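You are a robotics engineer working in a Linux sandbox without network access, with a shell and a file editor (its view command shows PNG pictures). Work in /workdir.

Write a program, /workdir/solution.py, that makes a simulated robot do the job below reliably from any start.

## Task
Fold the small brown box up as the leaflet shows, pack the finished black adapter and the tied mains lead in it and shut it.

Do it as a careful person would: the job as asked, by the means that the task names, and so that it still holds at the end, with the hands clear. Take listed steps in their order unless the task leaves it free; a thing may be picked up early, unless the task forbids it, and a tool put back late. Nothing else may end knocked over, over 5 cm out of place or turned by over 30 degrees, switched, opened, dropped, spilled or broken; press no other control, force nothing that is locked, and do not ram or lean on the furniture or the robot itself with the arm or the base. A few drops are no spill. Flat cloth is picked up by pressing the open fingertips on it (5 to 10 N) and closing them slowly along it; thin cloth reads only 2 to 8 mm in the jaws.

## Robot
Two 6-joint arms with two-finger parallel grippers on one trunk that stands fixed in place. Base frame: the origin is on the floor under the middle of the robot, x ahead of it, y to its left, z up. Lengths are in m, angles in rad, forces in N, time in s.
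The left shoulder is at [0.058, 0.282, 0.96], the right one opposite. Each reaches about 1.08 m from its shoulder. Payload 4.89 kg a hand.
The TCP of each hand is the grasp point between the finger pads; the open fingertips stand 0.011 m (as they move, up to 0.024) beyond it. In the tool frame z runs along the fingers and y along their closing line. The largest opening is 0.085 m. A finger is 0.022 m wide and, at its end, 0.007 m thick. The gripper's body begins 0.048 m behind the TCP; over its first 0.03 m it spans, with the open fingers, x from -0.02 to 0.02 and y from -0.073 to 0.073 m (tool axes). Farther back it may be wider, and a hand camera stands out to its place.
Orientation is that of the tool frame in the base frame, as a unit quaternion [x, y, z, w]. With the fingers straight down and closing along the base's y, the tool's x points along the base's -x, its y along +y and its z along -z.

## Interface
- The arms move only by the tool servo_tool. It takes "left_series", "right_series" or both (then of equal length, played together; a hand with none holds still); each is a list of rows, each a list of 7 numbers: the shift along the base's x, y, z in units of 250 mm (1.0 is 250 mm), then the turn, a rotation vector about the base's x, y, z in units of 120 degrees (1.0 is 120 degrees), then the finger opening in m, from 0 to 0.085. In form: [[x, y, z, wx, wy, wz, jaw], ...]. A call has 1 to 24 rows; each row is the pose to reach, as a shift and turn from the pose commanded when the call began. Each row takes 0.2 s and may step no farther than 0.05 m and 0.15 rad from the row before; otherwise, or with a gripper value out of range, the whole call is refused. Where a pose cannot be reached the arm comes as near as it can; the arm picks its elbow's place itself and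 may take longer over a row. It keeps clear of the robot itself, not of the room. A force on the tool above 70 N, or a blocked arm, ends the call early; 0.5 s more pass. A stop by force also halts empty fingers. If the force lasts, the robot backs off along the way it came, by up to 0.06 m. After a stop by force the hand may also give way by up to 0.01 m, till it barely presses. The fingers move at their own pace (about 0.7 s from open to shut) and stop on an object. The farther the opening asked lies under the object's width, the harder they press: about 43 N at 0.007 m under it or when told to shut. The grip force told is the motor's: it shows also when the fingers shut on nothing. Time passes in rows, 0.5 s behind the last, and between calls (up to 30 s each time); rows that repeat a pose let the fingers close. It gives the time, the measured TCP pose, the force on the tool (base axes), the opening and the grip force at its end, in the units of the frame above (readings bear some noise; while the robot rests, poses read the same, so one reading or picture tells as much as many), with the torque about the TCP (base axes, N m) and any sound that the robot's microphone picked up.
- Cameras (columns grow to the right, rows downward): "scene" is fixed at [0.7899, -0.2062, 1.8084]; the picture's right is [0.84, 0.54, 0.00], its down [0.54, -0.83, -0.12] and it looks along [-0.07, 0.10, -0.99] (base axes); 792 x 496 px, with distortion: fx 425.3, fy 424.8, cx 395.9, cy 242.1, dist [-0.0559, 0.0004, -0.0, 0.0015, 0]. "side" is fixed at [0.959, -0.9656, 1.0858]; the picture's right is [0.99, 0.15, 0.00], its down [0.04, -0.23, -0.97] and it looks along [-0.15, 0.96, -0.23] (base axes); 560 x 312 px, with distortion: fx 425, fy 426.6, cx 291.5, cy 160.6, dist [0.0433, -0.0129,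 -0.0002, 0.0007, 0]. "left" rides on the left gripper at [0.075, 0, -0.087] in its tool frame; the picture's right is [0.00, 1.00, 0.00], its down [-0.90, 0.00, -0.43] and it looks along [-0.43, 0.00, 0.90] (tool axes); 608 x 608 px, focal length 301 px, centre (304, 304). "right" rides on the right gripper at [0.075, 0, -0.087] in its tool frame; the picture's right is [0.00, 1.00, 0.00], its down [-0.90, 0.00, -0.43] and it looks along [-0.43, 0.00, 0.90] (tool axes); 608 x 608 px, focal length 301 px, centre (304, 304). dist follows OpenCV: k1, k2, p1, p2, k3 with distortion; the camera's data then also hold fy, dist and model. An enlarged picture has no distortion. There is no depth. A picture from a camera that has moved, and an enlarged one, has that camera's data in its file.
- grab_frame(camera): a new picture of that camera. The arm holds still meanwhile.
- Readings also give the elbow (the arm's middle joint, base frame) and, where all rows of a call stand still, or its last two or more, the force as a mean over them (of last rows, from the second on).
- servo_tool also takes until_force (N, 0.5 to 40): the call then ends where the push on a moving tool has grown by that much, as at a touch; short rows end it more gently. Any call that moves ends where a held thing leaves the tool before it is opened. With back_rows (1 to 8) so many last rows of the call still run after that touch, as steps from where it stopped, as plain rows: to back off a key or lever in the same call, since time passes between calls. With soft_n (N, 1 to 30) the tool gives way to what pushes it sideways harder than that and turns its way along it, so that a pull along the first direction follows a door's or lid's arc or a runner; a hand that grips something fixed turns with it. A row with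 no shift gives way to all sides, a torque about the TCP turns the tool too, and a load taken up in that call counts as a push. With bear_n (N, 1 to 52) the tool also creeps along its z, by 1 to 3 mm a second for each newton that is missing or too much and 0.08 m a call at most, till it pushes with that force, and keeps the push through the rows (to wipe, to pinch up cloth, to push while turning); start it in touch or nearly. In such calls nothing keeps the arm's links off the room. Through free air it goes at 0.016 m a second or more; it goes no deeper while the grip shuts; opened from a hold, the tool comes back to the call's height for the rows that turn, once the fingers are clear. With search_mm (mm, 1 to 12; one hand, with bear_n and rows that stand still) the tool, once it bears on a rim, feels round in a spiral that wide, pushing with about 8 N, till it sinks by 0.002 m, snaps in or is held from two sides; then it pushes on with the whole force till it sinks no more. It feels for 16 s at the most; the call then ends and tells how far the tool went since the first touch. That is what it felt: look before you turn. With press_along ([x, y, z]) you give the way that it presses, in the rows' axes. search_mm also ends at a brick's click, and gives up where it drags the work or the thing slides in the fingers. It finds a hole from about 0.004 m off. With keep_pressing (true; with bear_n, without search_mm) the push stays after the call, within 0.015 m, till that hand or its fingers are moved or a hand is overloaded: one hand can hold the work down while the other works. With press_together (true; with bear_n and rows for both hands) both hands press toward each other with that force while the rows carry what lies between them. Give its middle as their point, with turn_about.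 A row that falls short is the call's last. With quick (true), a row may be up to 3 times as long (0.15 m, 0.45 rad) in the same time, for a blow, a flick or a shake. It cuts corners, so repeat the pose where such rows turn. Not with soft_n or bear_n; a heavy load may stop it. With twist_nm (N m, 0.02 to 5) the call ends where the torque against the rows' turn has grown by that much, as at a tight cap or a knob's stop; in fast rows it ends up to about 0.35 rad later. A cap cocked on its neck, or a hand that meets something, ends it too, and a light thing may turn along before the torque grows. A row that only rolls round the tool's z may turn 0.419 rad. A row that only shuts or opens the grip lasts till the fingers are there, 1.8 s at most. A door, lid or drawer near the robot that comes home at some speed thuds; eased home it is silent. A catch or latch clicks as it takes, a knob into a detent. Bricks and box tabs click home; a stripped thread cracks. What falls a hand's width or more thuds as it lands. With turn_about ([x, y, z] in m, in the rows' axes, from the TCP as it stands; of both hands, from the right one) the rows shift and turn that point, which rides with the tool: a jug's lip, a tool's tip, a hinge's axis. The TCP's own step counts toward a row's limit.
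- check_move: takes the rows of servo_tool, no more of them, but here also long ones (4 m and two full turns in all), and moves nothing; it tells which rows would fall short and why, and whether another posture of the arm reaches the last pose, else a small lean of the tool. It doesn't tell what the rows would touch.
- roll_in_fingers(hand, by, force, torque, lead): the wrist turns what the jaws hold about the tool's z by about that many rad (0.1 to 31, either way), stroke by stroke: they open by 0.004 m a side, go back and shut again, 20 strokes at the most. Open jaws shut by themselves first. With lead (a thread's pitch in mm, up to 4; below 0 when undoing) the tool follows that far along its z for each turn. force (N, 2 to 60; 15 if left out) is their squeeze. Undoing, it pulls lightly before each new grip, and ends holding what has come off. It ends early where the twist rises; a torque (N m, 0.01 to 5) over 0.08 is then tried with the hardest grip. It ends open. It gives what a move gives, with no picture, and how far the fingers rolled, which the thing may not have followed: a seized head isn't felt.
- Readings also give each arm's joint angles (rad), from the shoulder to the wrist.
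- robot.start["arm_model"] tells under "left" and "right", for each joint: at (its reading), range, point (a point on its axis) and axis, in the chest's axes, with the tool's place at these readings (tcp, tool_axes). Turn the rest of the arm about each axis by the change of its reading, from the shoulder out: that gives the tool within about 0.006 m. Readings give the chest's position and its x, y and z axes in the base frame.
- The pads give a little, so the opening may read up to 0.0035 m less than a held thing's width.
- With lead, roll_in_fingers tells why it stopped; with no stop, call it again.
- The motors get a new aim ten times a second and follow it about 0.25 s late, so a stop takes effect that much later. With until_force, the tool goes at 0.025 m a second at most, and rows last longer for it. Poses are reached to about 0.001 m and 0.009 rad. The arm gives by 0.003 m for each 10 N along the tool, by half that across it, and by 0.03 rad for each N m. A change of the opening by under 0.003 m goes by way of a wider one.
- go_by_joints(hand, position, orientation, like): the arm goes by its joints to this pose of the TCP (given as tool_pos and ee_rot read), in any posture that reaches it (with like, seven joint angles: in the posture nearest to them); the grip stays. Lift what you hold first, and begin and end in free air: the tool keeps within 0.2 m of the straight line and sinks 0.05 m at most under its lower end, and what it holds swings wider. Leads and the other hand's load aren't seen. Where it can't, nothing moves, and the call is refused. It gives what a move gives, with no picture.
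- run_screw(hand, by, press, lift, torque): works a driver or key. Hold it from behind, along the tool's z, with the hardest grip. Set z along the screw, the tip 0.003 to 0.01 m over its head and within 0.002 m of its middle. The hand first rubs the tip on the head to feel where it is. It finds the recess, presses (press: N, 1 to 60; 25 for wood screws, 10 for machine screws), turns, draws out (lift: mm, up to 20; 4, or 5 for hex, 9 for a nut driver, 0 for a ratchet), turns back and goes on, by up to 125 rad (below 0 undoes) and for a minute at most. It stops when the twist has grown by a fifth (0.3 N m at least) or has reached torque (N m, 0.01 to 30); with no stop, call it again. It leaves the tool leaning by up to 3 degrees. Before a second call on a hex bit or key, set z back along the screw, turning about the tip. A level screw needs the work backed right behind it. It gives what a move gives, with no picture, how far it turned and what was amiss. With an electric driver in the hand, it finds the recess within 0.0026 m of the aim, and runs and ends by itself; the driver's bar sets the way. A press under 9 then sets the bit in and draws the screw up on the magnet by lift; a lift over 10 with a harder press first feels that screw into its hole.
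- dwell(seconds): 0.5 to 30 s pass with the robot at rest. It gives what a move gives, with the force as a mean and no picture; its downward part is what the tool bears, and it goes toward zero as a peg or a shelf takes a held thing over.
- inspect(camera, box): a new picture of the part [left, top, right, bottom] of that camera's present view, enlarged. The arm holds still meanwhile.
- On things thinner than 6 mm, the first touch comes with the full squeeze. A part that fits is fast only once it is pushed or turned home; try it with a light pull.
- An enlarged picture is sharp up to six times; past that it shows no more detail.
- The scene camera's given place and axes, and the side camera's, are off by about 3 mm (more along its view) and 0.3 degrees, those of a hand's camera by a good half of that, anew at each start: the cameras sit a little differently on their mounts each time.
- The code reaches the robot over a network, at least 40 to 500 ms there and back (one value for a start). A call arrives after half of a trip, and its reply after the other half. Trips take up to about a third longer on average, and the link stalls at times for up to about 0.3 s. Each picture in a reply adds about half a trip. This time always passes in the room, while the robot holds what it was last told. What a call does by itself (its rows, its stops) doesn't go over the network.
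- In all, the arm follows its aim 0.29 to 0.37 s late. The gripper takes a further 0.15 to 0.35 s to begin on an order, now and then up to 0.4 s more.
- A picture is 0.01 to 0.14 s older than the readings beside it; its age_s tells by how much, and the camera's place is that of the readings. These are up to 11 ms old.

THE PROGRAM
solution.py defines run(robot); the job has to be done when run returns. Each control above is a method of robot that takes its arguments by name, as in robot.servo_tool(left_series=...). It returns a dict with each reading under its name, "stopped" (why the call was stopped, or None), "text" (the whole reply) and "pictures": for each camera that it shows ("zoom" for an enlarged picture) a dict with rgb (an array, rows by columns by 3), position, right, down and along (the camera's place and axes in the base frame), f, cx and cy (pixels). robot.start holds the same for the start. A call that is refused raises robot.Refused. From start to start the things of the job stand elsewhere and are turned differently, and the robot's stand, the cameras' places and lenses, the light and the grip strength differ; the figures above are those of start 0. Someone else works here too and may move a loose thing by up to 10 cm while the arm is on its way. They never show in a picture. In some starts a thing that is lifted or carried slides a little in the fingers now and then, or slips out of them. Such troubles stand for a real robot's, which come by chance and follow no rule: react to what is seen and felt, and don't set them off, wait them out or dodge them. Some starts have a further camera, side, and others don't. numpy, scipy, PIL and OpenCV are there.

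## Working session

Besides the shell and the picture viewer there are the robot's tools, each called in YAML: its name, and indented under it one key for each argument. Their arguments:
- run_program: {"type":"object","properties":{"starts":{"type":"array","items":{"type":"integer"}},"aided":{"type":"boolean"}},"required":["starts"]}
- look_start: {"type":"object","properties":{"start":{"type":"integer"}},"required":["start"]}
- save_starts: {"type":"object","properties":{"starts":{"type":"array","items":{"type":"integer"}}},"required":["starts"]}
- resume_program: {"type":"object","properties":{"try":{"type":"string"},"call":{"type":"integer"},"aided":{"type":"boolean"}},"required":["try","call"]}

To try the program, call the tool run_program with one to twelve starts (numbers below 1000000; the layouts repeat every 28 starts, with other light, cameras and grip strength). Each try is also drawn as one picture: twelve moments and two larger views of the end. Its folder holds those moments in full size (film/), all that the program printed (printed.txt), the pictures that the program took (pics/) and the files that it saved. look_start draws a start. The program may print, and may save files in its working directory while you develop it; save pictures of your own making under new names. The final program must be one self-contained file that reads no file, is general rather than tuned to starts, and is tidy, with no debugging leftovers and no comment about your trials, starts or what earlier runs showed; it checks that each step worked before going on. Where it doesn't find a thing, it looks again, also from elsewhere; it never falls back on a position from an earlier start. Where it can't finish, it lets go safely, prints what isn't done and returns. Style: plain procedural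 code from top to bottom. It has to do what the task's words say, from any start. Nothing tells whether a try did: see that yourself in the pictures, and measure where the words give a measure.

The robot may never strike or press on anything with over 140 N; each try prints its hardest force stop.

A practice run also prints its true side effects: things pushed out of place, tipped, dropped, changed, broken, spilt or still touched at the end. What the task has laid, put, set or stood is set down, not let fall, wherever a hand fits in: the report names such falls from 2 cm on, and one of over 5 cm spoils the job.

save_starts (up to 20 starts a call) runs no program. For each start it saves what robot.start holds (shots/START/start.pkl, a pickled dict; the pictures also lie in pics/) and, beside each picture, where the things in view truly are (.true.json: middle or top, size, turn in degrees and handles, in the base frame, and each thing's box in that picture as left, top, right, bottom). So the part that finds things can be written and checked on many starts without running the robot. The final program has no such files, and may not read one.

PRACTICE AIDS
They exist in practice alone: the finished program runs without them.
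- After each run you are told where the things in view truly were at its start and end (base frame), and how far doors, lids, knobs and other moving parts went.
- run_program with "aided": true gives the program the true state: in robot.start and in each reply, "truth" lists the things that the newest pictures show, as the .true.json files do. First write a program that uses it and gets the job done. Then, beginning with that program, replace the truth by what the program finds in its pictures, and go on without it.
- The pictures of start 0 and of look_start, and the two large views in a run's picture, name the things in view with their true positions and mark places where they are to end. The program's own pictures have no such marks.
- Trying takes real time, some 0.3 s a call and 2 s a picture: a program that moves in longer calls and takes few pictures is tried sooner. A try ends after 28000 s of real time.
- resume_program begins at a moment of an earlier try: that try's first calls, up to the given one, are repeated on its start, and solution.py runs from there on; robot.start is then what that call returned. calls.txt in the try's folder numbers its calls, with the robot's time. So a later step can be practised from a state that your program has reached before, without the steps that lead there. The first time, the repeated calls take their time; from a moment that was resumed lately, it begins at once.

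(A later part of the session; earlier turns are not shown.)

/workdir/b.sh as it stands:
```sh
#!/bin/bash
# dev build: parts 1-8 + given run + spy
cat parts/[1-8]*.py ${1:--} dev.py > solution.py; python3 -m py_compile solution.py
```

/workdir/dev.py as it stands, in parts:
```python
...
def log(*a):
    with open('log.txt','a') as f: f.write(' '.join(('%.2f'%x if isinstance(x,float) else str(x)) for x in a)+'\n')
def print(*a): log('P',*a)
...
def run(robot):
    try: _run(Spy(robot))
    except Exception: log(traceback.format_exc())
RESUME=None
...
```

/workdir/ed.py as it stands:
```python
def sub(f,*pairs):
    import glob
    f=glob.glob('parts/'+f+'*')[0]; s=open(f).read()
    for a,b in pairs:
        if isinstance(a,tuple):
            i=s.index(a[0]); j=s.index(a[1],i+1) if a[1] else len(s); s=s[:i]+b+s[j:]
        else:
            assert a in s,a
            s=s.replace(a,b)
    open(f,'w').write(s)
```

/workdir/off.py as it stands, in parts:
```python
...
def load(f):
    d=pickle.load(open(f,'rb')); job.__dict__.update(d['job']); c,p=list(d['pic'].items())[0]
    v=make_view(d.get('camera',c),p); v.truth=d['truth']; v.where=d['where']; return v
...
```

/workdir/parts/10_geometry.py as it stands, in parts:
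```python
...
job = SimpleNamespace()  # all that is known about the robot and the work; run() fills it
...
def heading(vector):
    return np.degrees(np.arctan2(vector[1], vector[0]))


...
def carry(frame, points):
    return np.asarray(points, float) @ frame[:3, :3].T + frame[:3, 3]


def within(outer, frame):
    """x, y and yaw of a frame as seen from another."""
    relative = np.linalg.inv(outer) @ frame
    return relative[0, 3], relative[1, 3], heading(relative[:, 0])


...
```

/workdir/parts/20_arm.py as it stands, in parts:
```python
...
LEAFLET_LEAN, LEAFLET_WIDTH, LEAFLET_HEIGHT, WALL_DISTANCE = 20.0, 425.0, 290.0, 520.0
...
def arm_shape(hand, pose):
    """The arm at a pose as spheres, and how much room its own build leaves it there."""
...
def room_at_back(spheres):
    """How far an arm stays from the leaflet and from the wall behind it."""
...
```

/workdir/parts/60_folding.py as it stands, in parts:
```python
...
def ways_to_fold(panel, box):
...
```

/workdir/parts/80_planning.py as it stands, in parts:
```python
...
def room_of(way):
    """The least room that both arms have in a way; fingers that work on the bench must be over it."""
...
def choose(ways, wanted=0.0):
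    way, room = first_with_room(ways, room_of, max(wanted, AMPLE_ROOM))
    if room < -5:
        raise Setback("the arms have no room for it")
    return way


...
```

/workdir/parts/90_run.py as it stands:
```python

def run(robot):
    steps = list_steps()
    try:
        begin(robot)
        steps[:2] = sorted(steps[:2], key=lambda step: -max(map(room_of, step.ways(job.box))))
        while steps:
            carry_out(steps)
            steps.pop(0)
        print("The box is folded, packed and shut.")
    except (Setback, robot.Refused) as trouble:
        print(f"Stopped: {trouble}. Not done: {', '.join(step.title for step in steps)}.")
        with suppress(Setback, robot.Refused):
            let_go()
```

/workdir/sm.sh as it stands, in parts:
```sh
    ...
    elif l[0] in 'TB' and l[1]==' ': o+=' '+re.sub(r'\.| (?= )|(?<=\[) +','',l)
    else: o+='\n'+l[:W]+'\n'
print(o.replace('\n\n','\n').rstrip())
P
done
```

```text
truly, at the start (base frame, m): small brown box middle [0.7, 0.018, 0.741], turned 45.0 degrees; finished black adapter middle [0.912, -0.262, 0.764], turned -82.0 degrees; small brown box inside top [0.699, 0.019, 0.742], turned 45.0 degrees; tied mains lead middle [0.445, 0.191, 0.754], turned -110.0 degrees; leaflet middle [0.824, 0.254, 0.883], turned -48.0 degrees; small brown box right lid wing middle [0.647, 0.218, 0.741], turned to 0.0 degrees (shut 90.0, open 0.0); line lamp switch rocker middle [0.838, 0.343, 1.193], turned to 7.0 degrees (shut -7.0, open 7.0); small brown box lid flap middle [0.518, 0.202, 0.741], turned to -0.0 degrees (shut 90.0, open 0.0); small brown box lid middle [0.576, 0.143, 0.741], turned to -0.0 degrees (shut 90.0, open 0.0); small brown box left front ear middle [0.682, -0.126, 0.741], turned to -0.0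 degrees (shut 90.0, open 0.0); small brown box right back ear middle [0.718, 0.161, 0.741], turned to 0.0 degrees (shut 90.0, open 0.0); small brown box back wall middle [0.636, 0.082, 0.741], turned to -0.0 degrees (shut 90.0, open 0.0); small brown box inner wall middle [0.806, -0.089, 0.741], turned to -0.0 degrees (shut 90.0, open 0.0); small brown box left lid wing middle [0.5, 0.073, 0.741], turned to 0.0 degrees (shut 90.0, open 0.0); small brown box wall top middle [0.785, -0.068, 0.741], turned to -0.0 degrees (shut 90.0, open 0.0); small brown box left side middle [0.619, -0.063, 0.741], turned to -0.0 degrees (shut 90.0, open 0.0)
truly, at the end (base frame, m): small brown box middle [0.7, 0.018, 0.741], turned 45.0 degrees; finished black adapter middle [0.912, -0.262, 0.764], turned -82.0 degrees; small brown box inside top [0.699, 0.019, 0.742], turned 45.0 degrees; tied mains lead middle [0.401, 0.187, 0.754], turned -90.0 degrees; small brown box lid flap middle [0.518, 0.202, 0.741], turned to 0.0 degrees (shut 90.0, open 0.0); small brown box left lid wing middle [0.5, 0.073, 0.741], turned to -0.0 degrees (shut 90.0, open 0.0); small brown box lid middle [0.576, 0.143, 0.741], turned to -0.0 degrees (shut 90.0, open 0.0); small brown box left back ear middle [0.556, 0.001, 0.741], turned to 0.1 degrees (shut 90.0, open 0.0); small brown box right lid wing middle [0.647, 0.218, 0.741], turned to -0.0 degrees (shut 90.0, open 0.0); small brown box back wall middle [0.636, 0.082, 0.741], turned to 0.0 degrees (shut 90.0, open 0.0); small brown box right back ear middle [0.718, 0.161, 0.741], turned to 0.1 degrees (shut 90.0, open 0.0); small brown box left side middle [0.619, -0.063, 0.741], turned to 0.0 degrees (shut 90.0, open 0.0); small brown box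 inner wall middle [0.806, -0.089, 0.741], turned to -0.0 degrees (shut 90.0, open 0.0); small brown box wall top middle [0.785, -0.068, 0.741], turned to -0.0 degrees (shut 90.0, open 0.0); small brown box left front ear middle [0.682, -0.126, 0.741], turned to -0.0 degrees (shut 90.0, open 0.0); small brown box front wall middle [0.763, -0.046, 0.741], turned to -0.0 degrees (shut 90.0, open 0.0)
truly, parts that move: small brown box right lid wing turns from 90 (shut) to 0 (open) degrees: 0 at the start, 0 to 0 on the way, -0 at the end; line lamp switch rocker turns from -7 (shut) to 7 (open) degrees: 7 at the start, 7 to 7 on the way, 7 at the end; small brown box lid flap turns from 90 (shut) to 0 (open) degrees: -0 at the start, -0 to -0 on the way, 0 at the end; small brown box lid turns from 90 (shut) to 0 (open) degrees: -0 at the start, -0 to -0 on the way, -0 at the end; small brown box left front ear turns from 90 (shut) to 0 (open) degrees: -0 at the start, -0 to -0 on the way, -0 at the end; small brown box right back ear turns from 90 (shut) to 0 (open) degrees: 0 at the start, 0 to 0.1 on the way, 0.1 at the end; small brown box back wall turns from 90 (shut) to 0 (open) degrees: -0 at the start, -0 to -0 on the way, 0 at the end; small brown box inner wall turns from 90 (shut) to 0 (open) degrees: -0 at the start, -0 to -0 on the way, -0 at the end

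start 6: the program ran to its end; ended at 101 s after 40 calls; force stops 0; side effects: none; picture: runs/034_start6/film.png
truly, at the start (base frame, m): small brown box middle [0.395, -0.409, 0.741], turned 1.0 degrees; finished black adapter middle [0.521, -0.691, 0.764], turned -16.0 degrees; small brown box inside top [0.395, -0.407, 0.742], turned 1.0 degrees; tied mains lead middle [0.375, -0.027, 0.754], turned 176.0 degrees; line lamp switch rocker middle [0.785, -0.2, 1.193], turned to 7.0 degrees (shut -7.0, open 7.0); white adapter cover middle [0.38, -0.962, 0.749], turned 3.0 degrees; white adapter cover middle [0.474, -0.968, 0.749], turned -2.0 degrees; small brown box inner wall middle [0.398, -0.559, 0.741], turned to -0.0 degrees (shut 90.0, open 0.0); small brown box wall top middle [0.397, -0.529, 0.741], turned to -0.0 degrees (shut 90.0, open 0.0); small brown box left front ear middle [0.283, -0.5, 0.741], turned to -0.0 degrees (shut 90.0, open 0.0); small brown box lid flap middle [0.389, -0.15, 0.741], turned to -0.0 degrees (shut 90.0, open 0.0); small brown box right lid wing middle [0.494, -0.227, 0.741], turned to 0.0 degrees (shut 90.0, open 0.0); small brown box front wall middle [0.396, -0.499, 0.741], turned to -0.0 degrees (shut 90.0, open 0.0); white adapter cover middle [0.568, -0.96, 0.749], turned 1.0 degrees; leaflet middle [0.709, -0.32, 0.883], turned -91.0 degrees; small brown box lid middle [0.391, -0.232, 0.741], turned to -0.0 degrees (shut 90.0, open 0.0)
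truly, at the end (base frame, m): small brown box middle [0.394, -0.409, 0.741], turned 1.0 degrees; finished black adapter middle [0.521, -0.691, 0.764], turned -16.0 degrees; small brown box inside top [0.394, -0.408, 0.742], turned 1.0 degrees; tied mains lead middle [0.342, -0.001, 0.754], turned -135.0 degrees; small brown box lid flap middle [0.39, -0.15, 0.741], turned to 0.0 degrees (shut 90.0, open 0.0); small brown box left lid wing middle [0.288, -0.231, 0.741], turned to -0.0 degrees (shut 90.0, open 0.0); small brown box lid middle [0.391, -0.233, 0.741], turned to -0.1 degrees (shut 90.0, open 0.0); small brown box right lid wing middle [0.495, -0.228, 0.741], turned to 0.0 degrees (shut 90.0, open 0.0); small brown box right front ear middle [0.498, -0.489, 0.771], turned to -41.9 degrees (shut 90.0, open 0.0); small brown box back wall middle [0.393, -0.319, 0.741], turned to 0.1 degrees (shut 90.0, open 0.0); small brown box left back ear middle [0.279, -0.322, 0.741], turned to 0.1 degrees (shut 90.0, open 0.0); small brown box inner wall middle [0.397, -0.56, 0.741], turned to -0.0 degrees (shut 90.0, open 0.0); small brown box wall top middle [0.396, -0.53, 0.741], turned to -0.0 degrees (shut 90.0, open 0.0); small brown box front wall middle [0.396, -0.499, 0.741], turned to 0.0 degrees (shut 90.0, open 0.0); small brown box right back ear middle [0.495, -0.326, 0.771], turned to -42.2 degrees (shut 90.0, open 0.0); small brown box right side middle [0.477, -0.408, 0.769], turned to 96.3 degrees (shut 90.0, open 0.0)
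truly, parts that move: line lamp switch rocker turns from -7 (shut) to 7 (open) degrees: 7 at the start, 7 to 7 on the way, 7 at the end; small brown box inner wall turns from 90 (shut) to 0 (open) degrees: -0 at the start, -0 to -0 on the way, -0 at the end; small brown box wall top turns from 90 (shut) to 0 (open) degrees: -0 at the start, -0 to -0 on the way, -0 at the end; small brown box left front ear turns from 90 (shut) to 0 (open) degrees: -0 at the start, -0 to -0 on the way, -0 at the end; small brown box lid flap turns from 90 (shut) to 0 (open) degrees: -0 at the start, -0 to -0 on the way, 0 at the end; small brown box right lid wing turns from 90 (shut) to 0 (open) degrees: 0 at the start, 0 to 0 on the way, 0 at the end; small brown box front wall turns from 90 (shut) to 0 (open) degrees: -0 at the start, -0 to -0 on the way, 0 at the end; small brown box lid turns from 90 (shut) to 0 (open) degrees: -0 at the start, -0.1 to -0 on the way, -0.1 at the end
```

```bash
cd /workdir && ./sm.sh 034 | head -60
```

```text
20:46:22
== 034_start0
.. RS95; LS93; LS91; RS92; LS91; RS92; FW46; <click, click> FW90; Cl+[-1 -1 -3]
P Trouble as I tried to raise the back wall: the fingers did not close on the lead
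 BW0 Cl+[-0 -2 -1]
Traceback (most recent call last):
  File "solution.py", line 1586, in run
    try: _run(Spy(robot))
         ~~~~^^^^^^^^^^^^
  File "solution.py", line 1508, in run
    carry_out(steps)
    ~~~~~~~~~^^^^^^^
  File "solution.py", line 1577, in f
    r=g(*a); log(*tag(r,*a)); return r
  File "solution.py", line 1465, in carry_out
    make_room(steps)
    ~~~~~~~~~^^^^^^^
  File "solution.py", line 1394, in make_room
    if clear_space(swept, space_for(steps, goal)):
       ~~~~~~~~~~~^^^^^^^^^^^^^^^^^^^^^^^^^^^^^^^
  File "solution.py", line 1382, in clear_space
    take_to(name, parking_places(name, needed, needed_later))
    ~~~~~~~^^^^^^^^^^^^^^^^^^^^^^^^^^^^^^^^^^^^^^^^^^^^^^^^^^
  File "solution.py", line 1577, in f
    r=g(*a); log(*tag(r,*a)); return r
                  ~~~^^^^^^
  File "solution.py", line 1582, in <lambda>
    wrapped('take_to',lambda r,n,p:('T',n,r.hand,np.array(within(job.box,job.things[n])).round()))
                                          ^^^^^^
AttributeError: 'NoneType' object has no attribute 'hand'
== 034_start1
..
   ! 21 36 fold_up>scoop  l [160.5 40.3 5.9] F[-0. -0.9 0.2] j0.0  the left forearm leant on something, up to 5 N
 RS95; LS96; LS92; RS91; LS91; RS92; FW48; B slid to [160 90 -0]. <click, click> FW90; Cl+[-2 0 -1] Cl+[-1 1 2]
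Traceback (most recent call last):
  File "solution.py", line 1586, in run
    try: _run(Spy(robot))
         ~~~~^^^^^^^^^^^^
  File "solution.py", line 1508, in run
    carry_out(steps)
    ~~~~~~~~~^^^^^^^
  File "solution.py", line 1577, in f
    r=g(*a); log(*tag(r,*a)); return r
  File "solution.py", line 1465, in carry_out
    make_room(steps)
    ~~~~~~~~~^^^^^^^
  File "solution.py", line 1398, in make_room
    if steps[0].folds and clear_space(space_for(steps[:1], job.box), space_for(steps, job.box)):
                          ~~~~~~~~~~~^^^^^^^^^^^^^^^^^^^^^^^^^^^^^^^^^^^^^^^^^^^^^^^^^^^^^^^^^^
  File "solution.py", line 1382, in clear_space
    take_to(name, parking_places(name, needed, needed_later))
    ~~~~~~~^^^^^^^^^^^^^^^^^^^^^^^^^^^^^^^^^^^^^^^^^^^^^^^^^^
  File "solution.py", line 1577, in f
    r=g(*a); log(*tag(r,*a)); return r
                  ~~~^^^^^^
  File "solution.py", line 1582, in <lambda>
    wrapped('take_to',lambda r,n,p:('T',n,r.hand,np.array(within(job.box,job.things[n])).round()))
                                          ^^^^^^
AttributeError: 'NoneType' object has no attribute 'hand'
== 034_start11Exception ignored on flushing sys.stdout:
BrokenPipeError: [Errno 32] Broken pipe
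```

```bash
cd /workdir && python3 - <<'E'
s=open('dev.py').read()
s=s.replace("('T',n,r.hand,","('T',n,").replace("        r=g(*a); log(*tag(r,*a)); return r","        r=g(*a)\n        try: log(*tag(r,*a))\n        except Exception as e: log('logerr',e)\n        return r")
s=s.replace("except Exception: log(traceback.format_exc())","except Exception: log('TB',' | '.join(l.strip() for l in traceback.format_exc().split('\\n')[-9:] if not l.strip().startswith(('~','^')))[::-1][:600][::-1])")
open('dev.py','w').write(s)
s=open('sm.sh').read().replace("else: o+='\\n'+l[:W]+'\\n'","elif l.startswith(('  File','    ','Traceback')): pass\n    else: o+='\\n'+(l if l.startswith('TB') else l[:W])+'\\n'")
open('sm.sh','w').write(s)
E
./sm.sh 034 | grep -v AttributeError; grep -B12 -A3 'did not close' runs/034_start0/log.txt | cut -c1-200
```

```text
20:46:32
== 034_start0
.. RS95; LS93; LS91; RS92; LS91; RS92; FW46; <click, click> FW90; Cl+[-1 -1 -3]
P Trouble as I tried to raise the back wall: the fingers did not close on the lead
 BW0 Cl+[-0 -2 -1]
== 034_start1
..
   ! 21 36 fold_up>scoop  l [160.5 40.3 5.9] F[-0. -0.9 0.2] j0.0  the left forearm leant on something, up to 5 N
 RS95; LS96; LS92; RS91; LS91; RS92; FW48; B slid to [160 90 -0]. <click, click> FW90; Cl+[-2 0 -1] Cl+[-1 1 2]
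== 034_start11
.. RS96; Cl+[-1 -0 -0]
== 034_start2
.. LS96; B slid to [160 30 -12]. RS96; LS91; RS92; LS91; RS92; FW48; <click, click> FW90; e1.5 BW32; BW2; e1.4 LW92; e1.9 RW93; e1.7 FL75; BW28; e1.7 Ca+[-1 -1 -0]
== 034_start23
.. Cl+[0 1 0] LS95; B slid to [160 30 -12]. RS96; LS91; RS91; LS91; RS92; FW48; <click, click> FW90; BW35; BW2; LW92; RW93; Cl+[-1 1 2]
== 034_start3
.. Ca+[-1 1 -3]
== 034_start4
.. Cl+[-1 0 0] RS96; Ca+[-1 -1 -2]
== 034_start5
.. Cl+[-0 -0 -1]
== 034_start6
 a0.80. RS96; Cl+[-0 1 1]
== 034_start8
 a0.84. Cl+[-0 -0 0] RS96; Ca+[-0 1 -3]
   . 125 347 f>roll_front_wall  l [ 21.9 -60.9 80.1] F[-0.3 0.4 0. ] j22.6 FW=90 IW=92 
   . 126 351 look_from>travel  l [-132.3 -141.8 329.6] F[-0.1 0.3 0.2] j84.9 r [ 98.7 198.8 331. ] F[-0.5 -0.4 0.9] j85.0  
   . 127 survey>look_from pic left 
   . 128 survey>look_from pic right 
S  0.99 [ 0. 0.2 -0. ] FW=90(89) WT=87(90) IW=92(90)
D 351 roll the front wall over the ears
   . 129 359 pick_up>travel  l [-262. -175.3 119.9] F[-0.5 -0.8 -0.4] j84.9 r [106. 195.1 329.6] F[-1. 0.3 0. ] j85.0  
   . 130 f>look_closely pic left 
C lead True [-1. -1. -3.]
   . 131 362 take_to>pick_up  l [-262.9 -174.2 59.5] F[-0.5 0.4 0.6] j47.3  
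   . 132 365 pick_up>lower_until_touch  l [-262.4 -174. 9.5] F[ 0.1 -0.2 -1.2] j47.3  
   . 133 367 take_to>pick_up  l [-262.4 -174.1 6.8] F[-0.4 -0.5 -0.7] j0.1  
P Trouble as I tried to raise the back wall: the fingers did not close on the lead
   . 134 369 f>let_go  l [-262.7 -174.8 76.9] F[-1. -0.8 -0.4] j0.1  
   . 135 373 look_from>travel  l [-137.4 -133.3 330. ] F[ 0.5 -0.5 -0.7] j85.0 r [106.3 194.9 329.9] F[-0.2 -0.4 -0.1] j85.0  
   . 136 survey>look_from pic left 
```

```bash
cd /workdir && sed -n 14,36p runs/034_start1/log.txt | cut -c1-200; ls runs/034_start1/ runs/034_start1/film | head -40; grep -l leant runs/*/log.txt | head -20
```

```text
   . 14 calibrate_hand_cameras>look_from pic right 
S  0.96 [-0.6 0.5 -0.1]
   . 15 24 look_from>travel  l [ 84.3 171.1 330. ] F[-0.2 0.4 0.5] j85.0 r [ 3.3 -262.6 330.3] F[-0. 0.4 -0.9] j85.0  
   . 16 survey>look_from pic left 
   . 17 survey>look_from pic right 
S  0.99 [ 0.3 0.2 -0.1]
   . 18 31 take_places>travel  l [161.3 39.8 30.9] F[0.8 0.3 0.1] j0.0 r [ 0.7 -44.4 30.4] F[ 0.5 0.7 -0.3] j0.0  
   . 19 33 take_places>lower_until_touch TOUCH r [ 0.6 -44.6 4. ] F[-1. 1. 2.9] j0.0  
   . 20 34 fold_up>take_places  r [ 0.5 -44.6 3.5] F[-2.9 2.9 19.6] j0.0  
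   ! 21 36 fold_up>scoop  l [160.5 40.3 5.9] F[-0. -0.9 0.2] j0.0  the left forearm leant on something, up to 5 N
   . 22 38 fold_up>scoop  l [152.6 40. 0.1] F[2.6 0.5 0.9] j0.0  
   . 23 39 fold_up>scoop  l [152.5 40. 0.5] F[ 7.8 1.8 -0.4] j0.0  
   . 24 41 fold_up>scoop  l [144.3 40.2 29.6] F[ 6.2 -0.3 1.2] j0.0 RS=32 
   . 25 42 fold_up>scoop  l [156.5 39.6 0.9] F[ 0.9 0.5 -0.7] j0.0 RS=10 
   . 26 45 fold_up>scoop  l [121.8 40.1 32.4] F[2. 0.7 0.5] j0.0 RS=61 
   . 27 48 f>fold_up  l [59.8 39.4 20.5] F[ 5.2 3.4 11.9] j0.0 RS=152 RF=-28 RB=-28 
   . 28 59 f>fold_up  RS=160 RF=-66 RB=-66 
   . 29 61 f>fold_up  l [122. 40.2 89.3] F[-0.1 0. -0.1] j0.0 RS=95 RF=-36 RB=-36 
   . 30 65 look_from>travel  l [ 84.5 171.1 329.6] F[-0.9 -0.3 0. ] j85.0 r [ 3.5 -262.4 330.3] F[-0.4 -0.1 -0.1] j84.9  
   . 31 survey>look_from pic left 
   . 32 survey>look_from pic right 
S  0.97 [0.5 0.2 0. ] RS=95(95) RF=-36(-36) RB=-36(-36)
D 65 fold up the right side
runs/034_start1/:
calls.txt
film
film.png
log.txt
p001.pkl
p002.pkl
p003.pkl
p007.pkl
p008.pkl
p010.pkl
p011.pkl
p013.pkl
p014.pkl
p016.pkl
p017.pkl
p031.pkl
p032.pkl
p047.pkl
p048.pkl
p060.pkl
p061.pkl
p073.pkl
p074.pkl
p087.pkl
p088.pkl
p100.pkl
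p101.pkl
p115.pkl
p116.pkl
p124.pkl
p125.pkl
p139.pkl
p140.pkl
p142.pkl
p145.pkl
pics
printed.txt
solution.py

runs/023_start14/log.txt
runs/034_start1/log.txt
```

View /workdir/runs/034_start1/film.png

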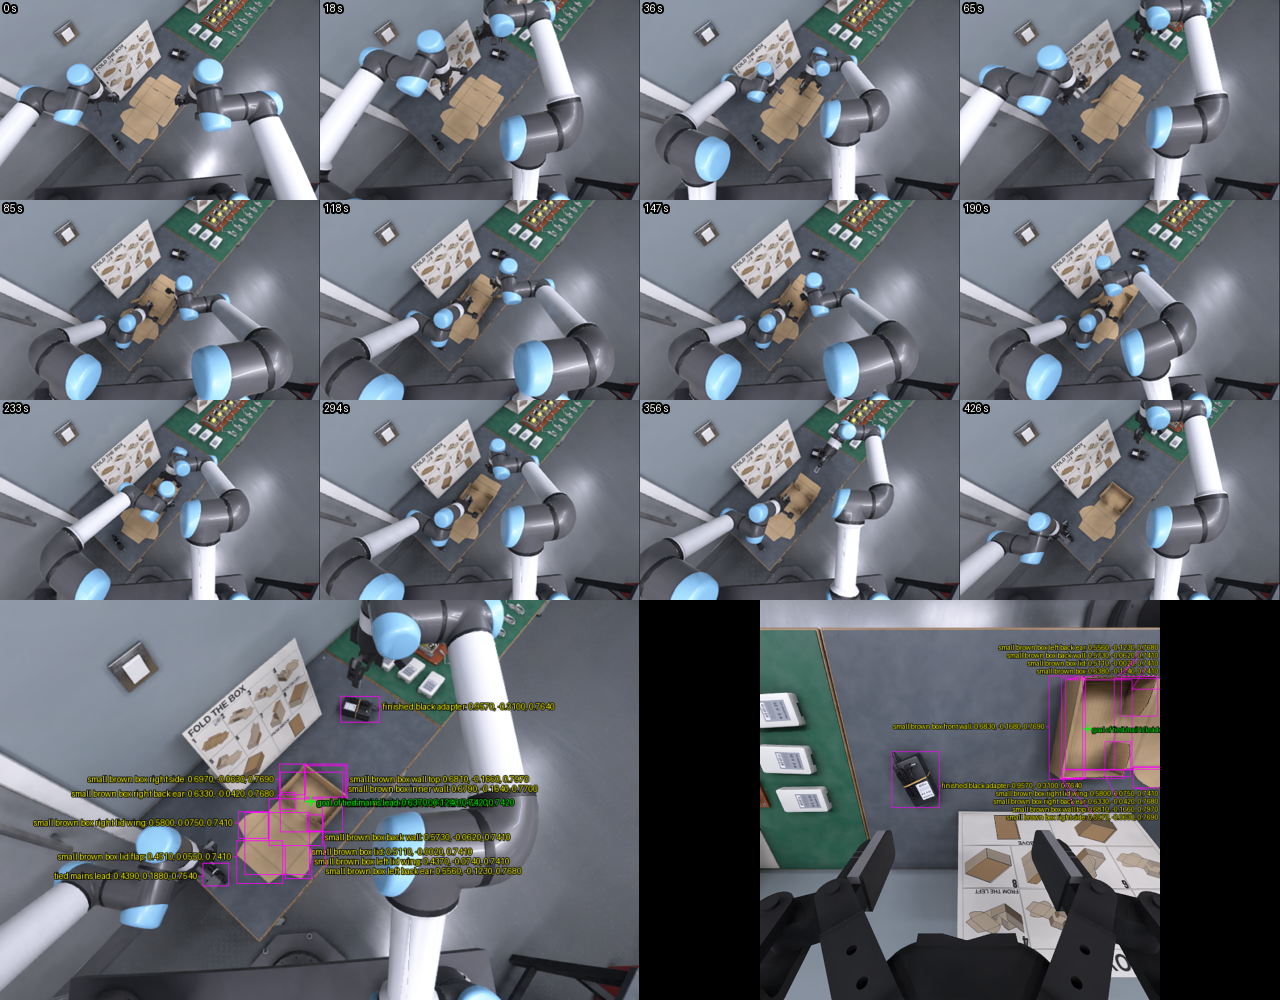

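```bash
cd /workdir && cat > t7.py <<'E'
exec(open('off.py').read())
v=load('runs/034_start1/p017.pkl')
T=v.truth; print(T['leaflet'])
print('est leaflet foot',job.leaflet[:3,3],heading(job.leaflet[:,0]), 'mid', carry(job.leaflet,(143*np.tan(np.radians(20)),0,143)))
for w in ways_to_fold('right side',job.box):
    print(w.hand,w.camera,round(room_of(w),1),[round(room_at_back(arm_shape(w.hand,p)[0]),1) for p in w.poses], np.round(within(job.box,w.hinge)))
w=choose(ways_to_fold('right side',job.box),3)
s=arm_shape(w.hand,w.poses[0])[0]
print([(i,round(room_at_back(s[i:i+1]))) for i in range(len(s)) if room_at_back(s[i:i+1])<25])
print(carry(np.linalg.inv(job.leaflet),s[28:38,:3]))
for w in ways_to_fold('left side',job.box):
    print(w.hand,w.camera,round(room_of(w),1))
E
python3 t7.py; grep leant runs/023_start14/log.txt | cut -c1-200
```

```text
{'name': 'leaflet', 'centre': [0.853, 0.019, 0.883], 'size': [0.42, 0.145, 0.287], 'yaw': -43.0, 'tilt': 0, 'foot_top_z': [0.74, 1.027]}
est leaflet foot [807.3 -33.7 740.6] 46.99999999999999 mid [842.8   4.4 883.6]
right 180 18.1 [np.float64(8.1), np.float64(38.8), np.float64(19.3), np.float64(107.9)] [ 86. -10.  -0.]
right 0 -12.0 [np.float64(-22.0), np.float64(-4.8), np.float64(-22.0), np.float64(64.3)] [ 86. -10.  -0.]
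left 180 -4.3 [np.float64(-14.3), np.float64(40.4), np.float64(-14.2), np.float64(58.6)] [86. 10. -0.]
left 0 -12.0 [np.float64(-22.0), np.float64(-3.2), np.float64(-22.0), np.float64(58.6)] [86. 10. -0.]
right 180 15.7 [np.float64(5.7), np.float64(36.5), np.float64(17.0), np.float64(105.6)] [ 86. -40.  -0.]
right 0 -12.0 [np.float64(-22.0), np.float64(-7.1), np.float64(-22.0), np.float64(62.0)] [ 86. -40.  -0.]
left 180 21.9 [np.float64(11.9), np.float64(42.7), np.float64(13.9), np.float64(65.8)] [86. 40. -0.]
left 0 -12.0 [np.float64(-22.0), np.float64(-0.9), np.float64(-22.0), np.float64(65.8)] [86. 40. -0.]
[(31, 18), (32, 15), (33, 24), (45, 20), (49, 25), (50, 12), (52, 21), (53, 12)]
[[ 15.7 355.9 342.2]
 [ 28.9 323.1 316.8]
 [ 42.1 290.3 291.4]
 [ 55.3 257.5 266. ]
 [ 73.9 264.9 266. ]
 [ 39.8 251.2 266. ]
 [  5.7 237.5 266. ]
 [-28.4 223.8 266. ]
 [-62.5 210.1 266. ]
 [-51.3 182.3 266. ]]
right 180 10.6
right 0 10.6
left 180 8.2
left 0 8.2
right 180 14.1
right 0 14.1
left 180 4.7
left 0 4.7
  ! the left wrist leant on something, up to 5 N
```

```bash
cd /workdir && python3 - <<'E'
from ed import sub
sub('20',("LEAFLET_LEAN, LEAFLET_WIDTH","BACK_MARGINS = np.outer([10] * 40 + [-10] * 14, (0, 0, 0, 1))  # joints have corners; hands are slim\nLEAFLET_LEAN, LEAFLET_WIDTH"),
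("room_at_back(spheres) + 10]","room_at_back(spheres + BACK_MARGINS)]"))
E
./b.sh parts/90_run.py; cat t2.py | head -40
```

```text
from off import *
B=pickle.load(open('v/bench.pkl','rb'))
def prep(i):
    job.__dict__.update(B[i]); job.packed=set(); job.load=None; job.angles={}
    l=abs(within(job.bench,job.box)[2])<90; job.hand_at=dict(zip((BACK,FRONT),HANDS if l else HANDS[::-1])); job.near=180*l
if __name__=='__main__':
  for i in map(int,sys.argv[1:]):
    prep(i); t=time.time(); steps=list_steps(); r=[max(map(room_of,s.ways(job.box))) for s in steps[:2]]
    if r[1]>r[0]: steps[:2]=steps[1::-1]
    f=lambda b:'(%d %d %d)'%within(job.bench,b)
    o=[str(i),'%d/%d'%tuple(r),f(job.box@shift(y=52))]
    def take_to(name,places):
        w=choose(ways_to_carry(name,places)); job.things[name]=w.put[0]@np.linalg.inv(w.grip[0])@job.things[name]; o.append(name[0].upper()+f(job.things[name]))
    def slide_box(path): choose(ways_to_slide(path)); job.box=path[-1]; o.append('BOX'+f(job.box@shift(y=52)))
    import off; off.take_to=take_to; off.slide_box=slide_box; off.survey=lambda *a:0
    try:
      while steps:
        make_room(steps); w,r=first_with_room(steps[0].ways(job.box),room_of,25); o.append('%s%d'%(w.hand[0],min(r,25)) if r<12 else w.hand[0])
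        job.angles.update({p:e[0] for p,e in steps.pop(0).folds.items()})
    except Setback as e: o.append('FAIL '+str(e))
    print(*o,'%.0fs'%(time.time()-t),flush=True)
```

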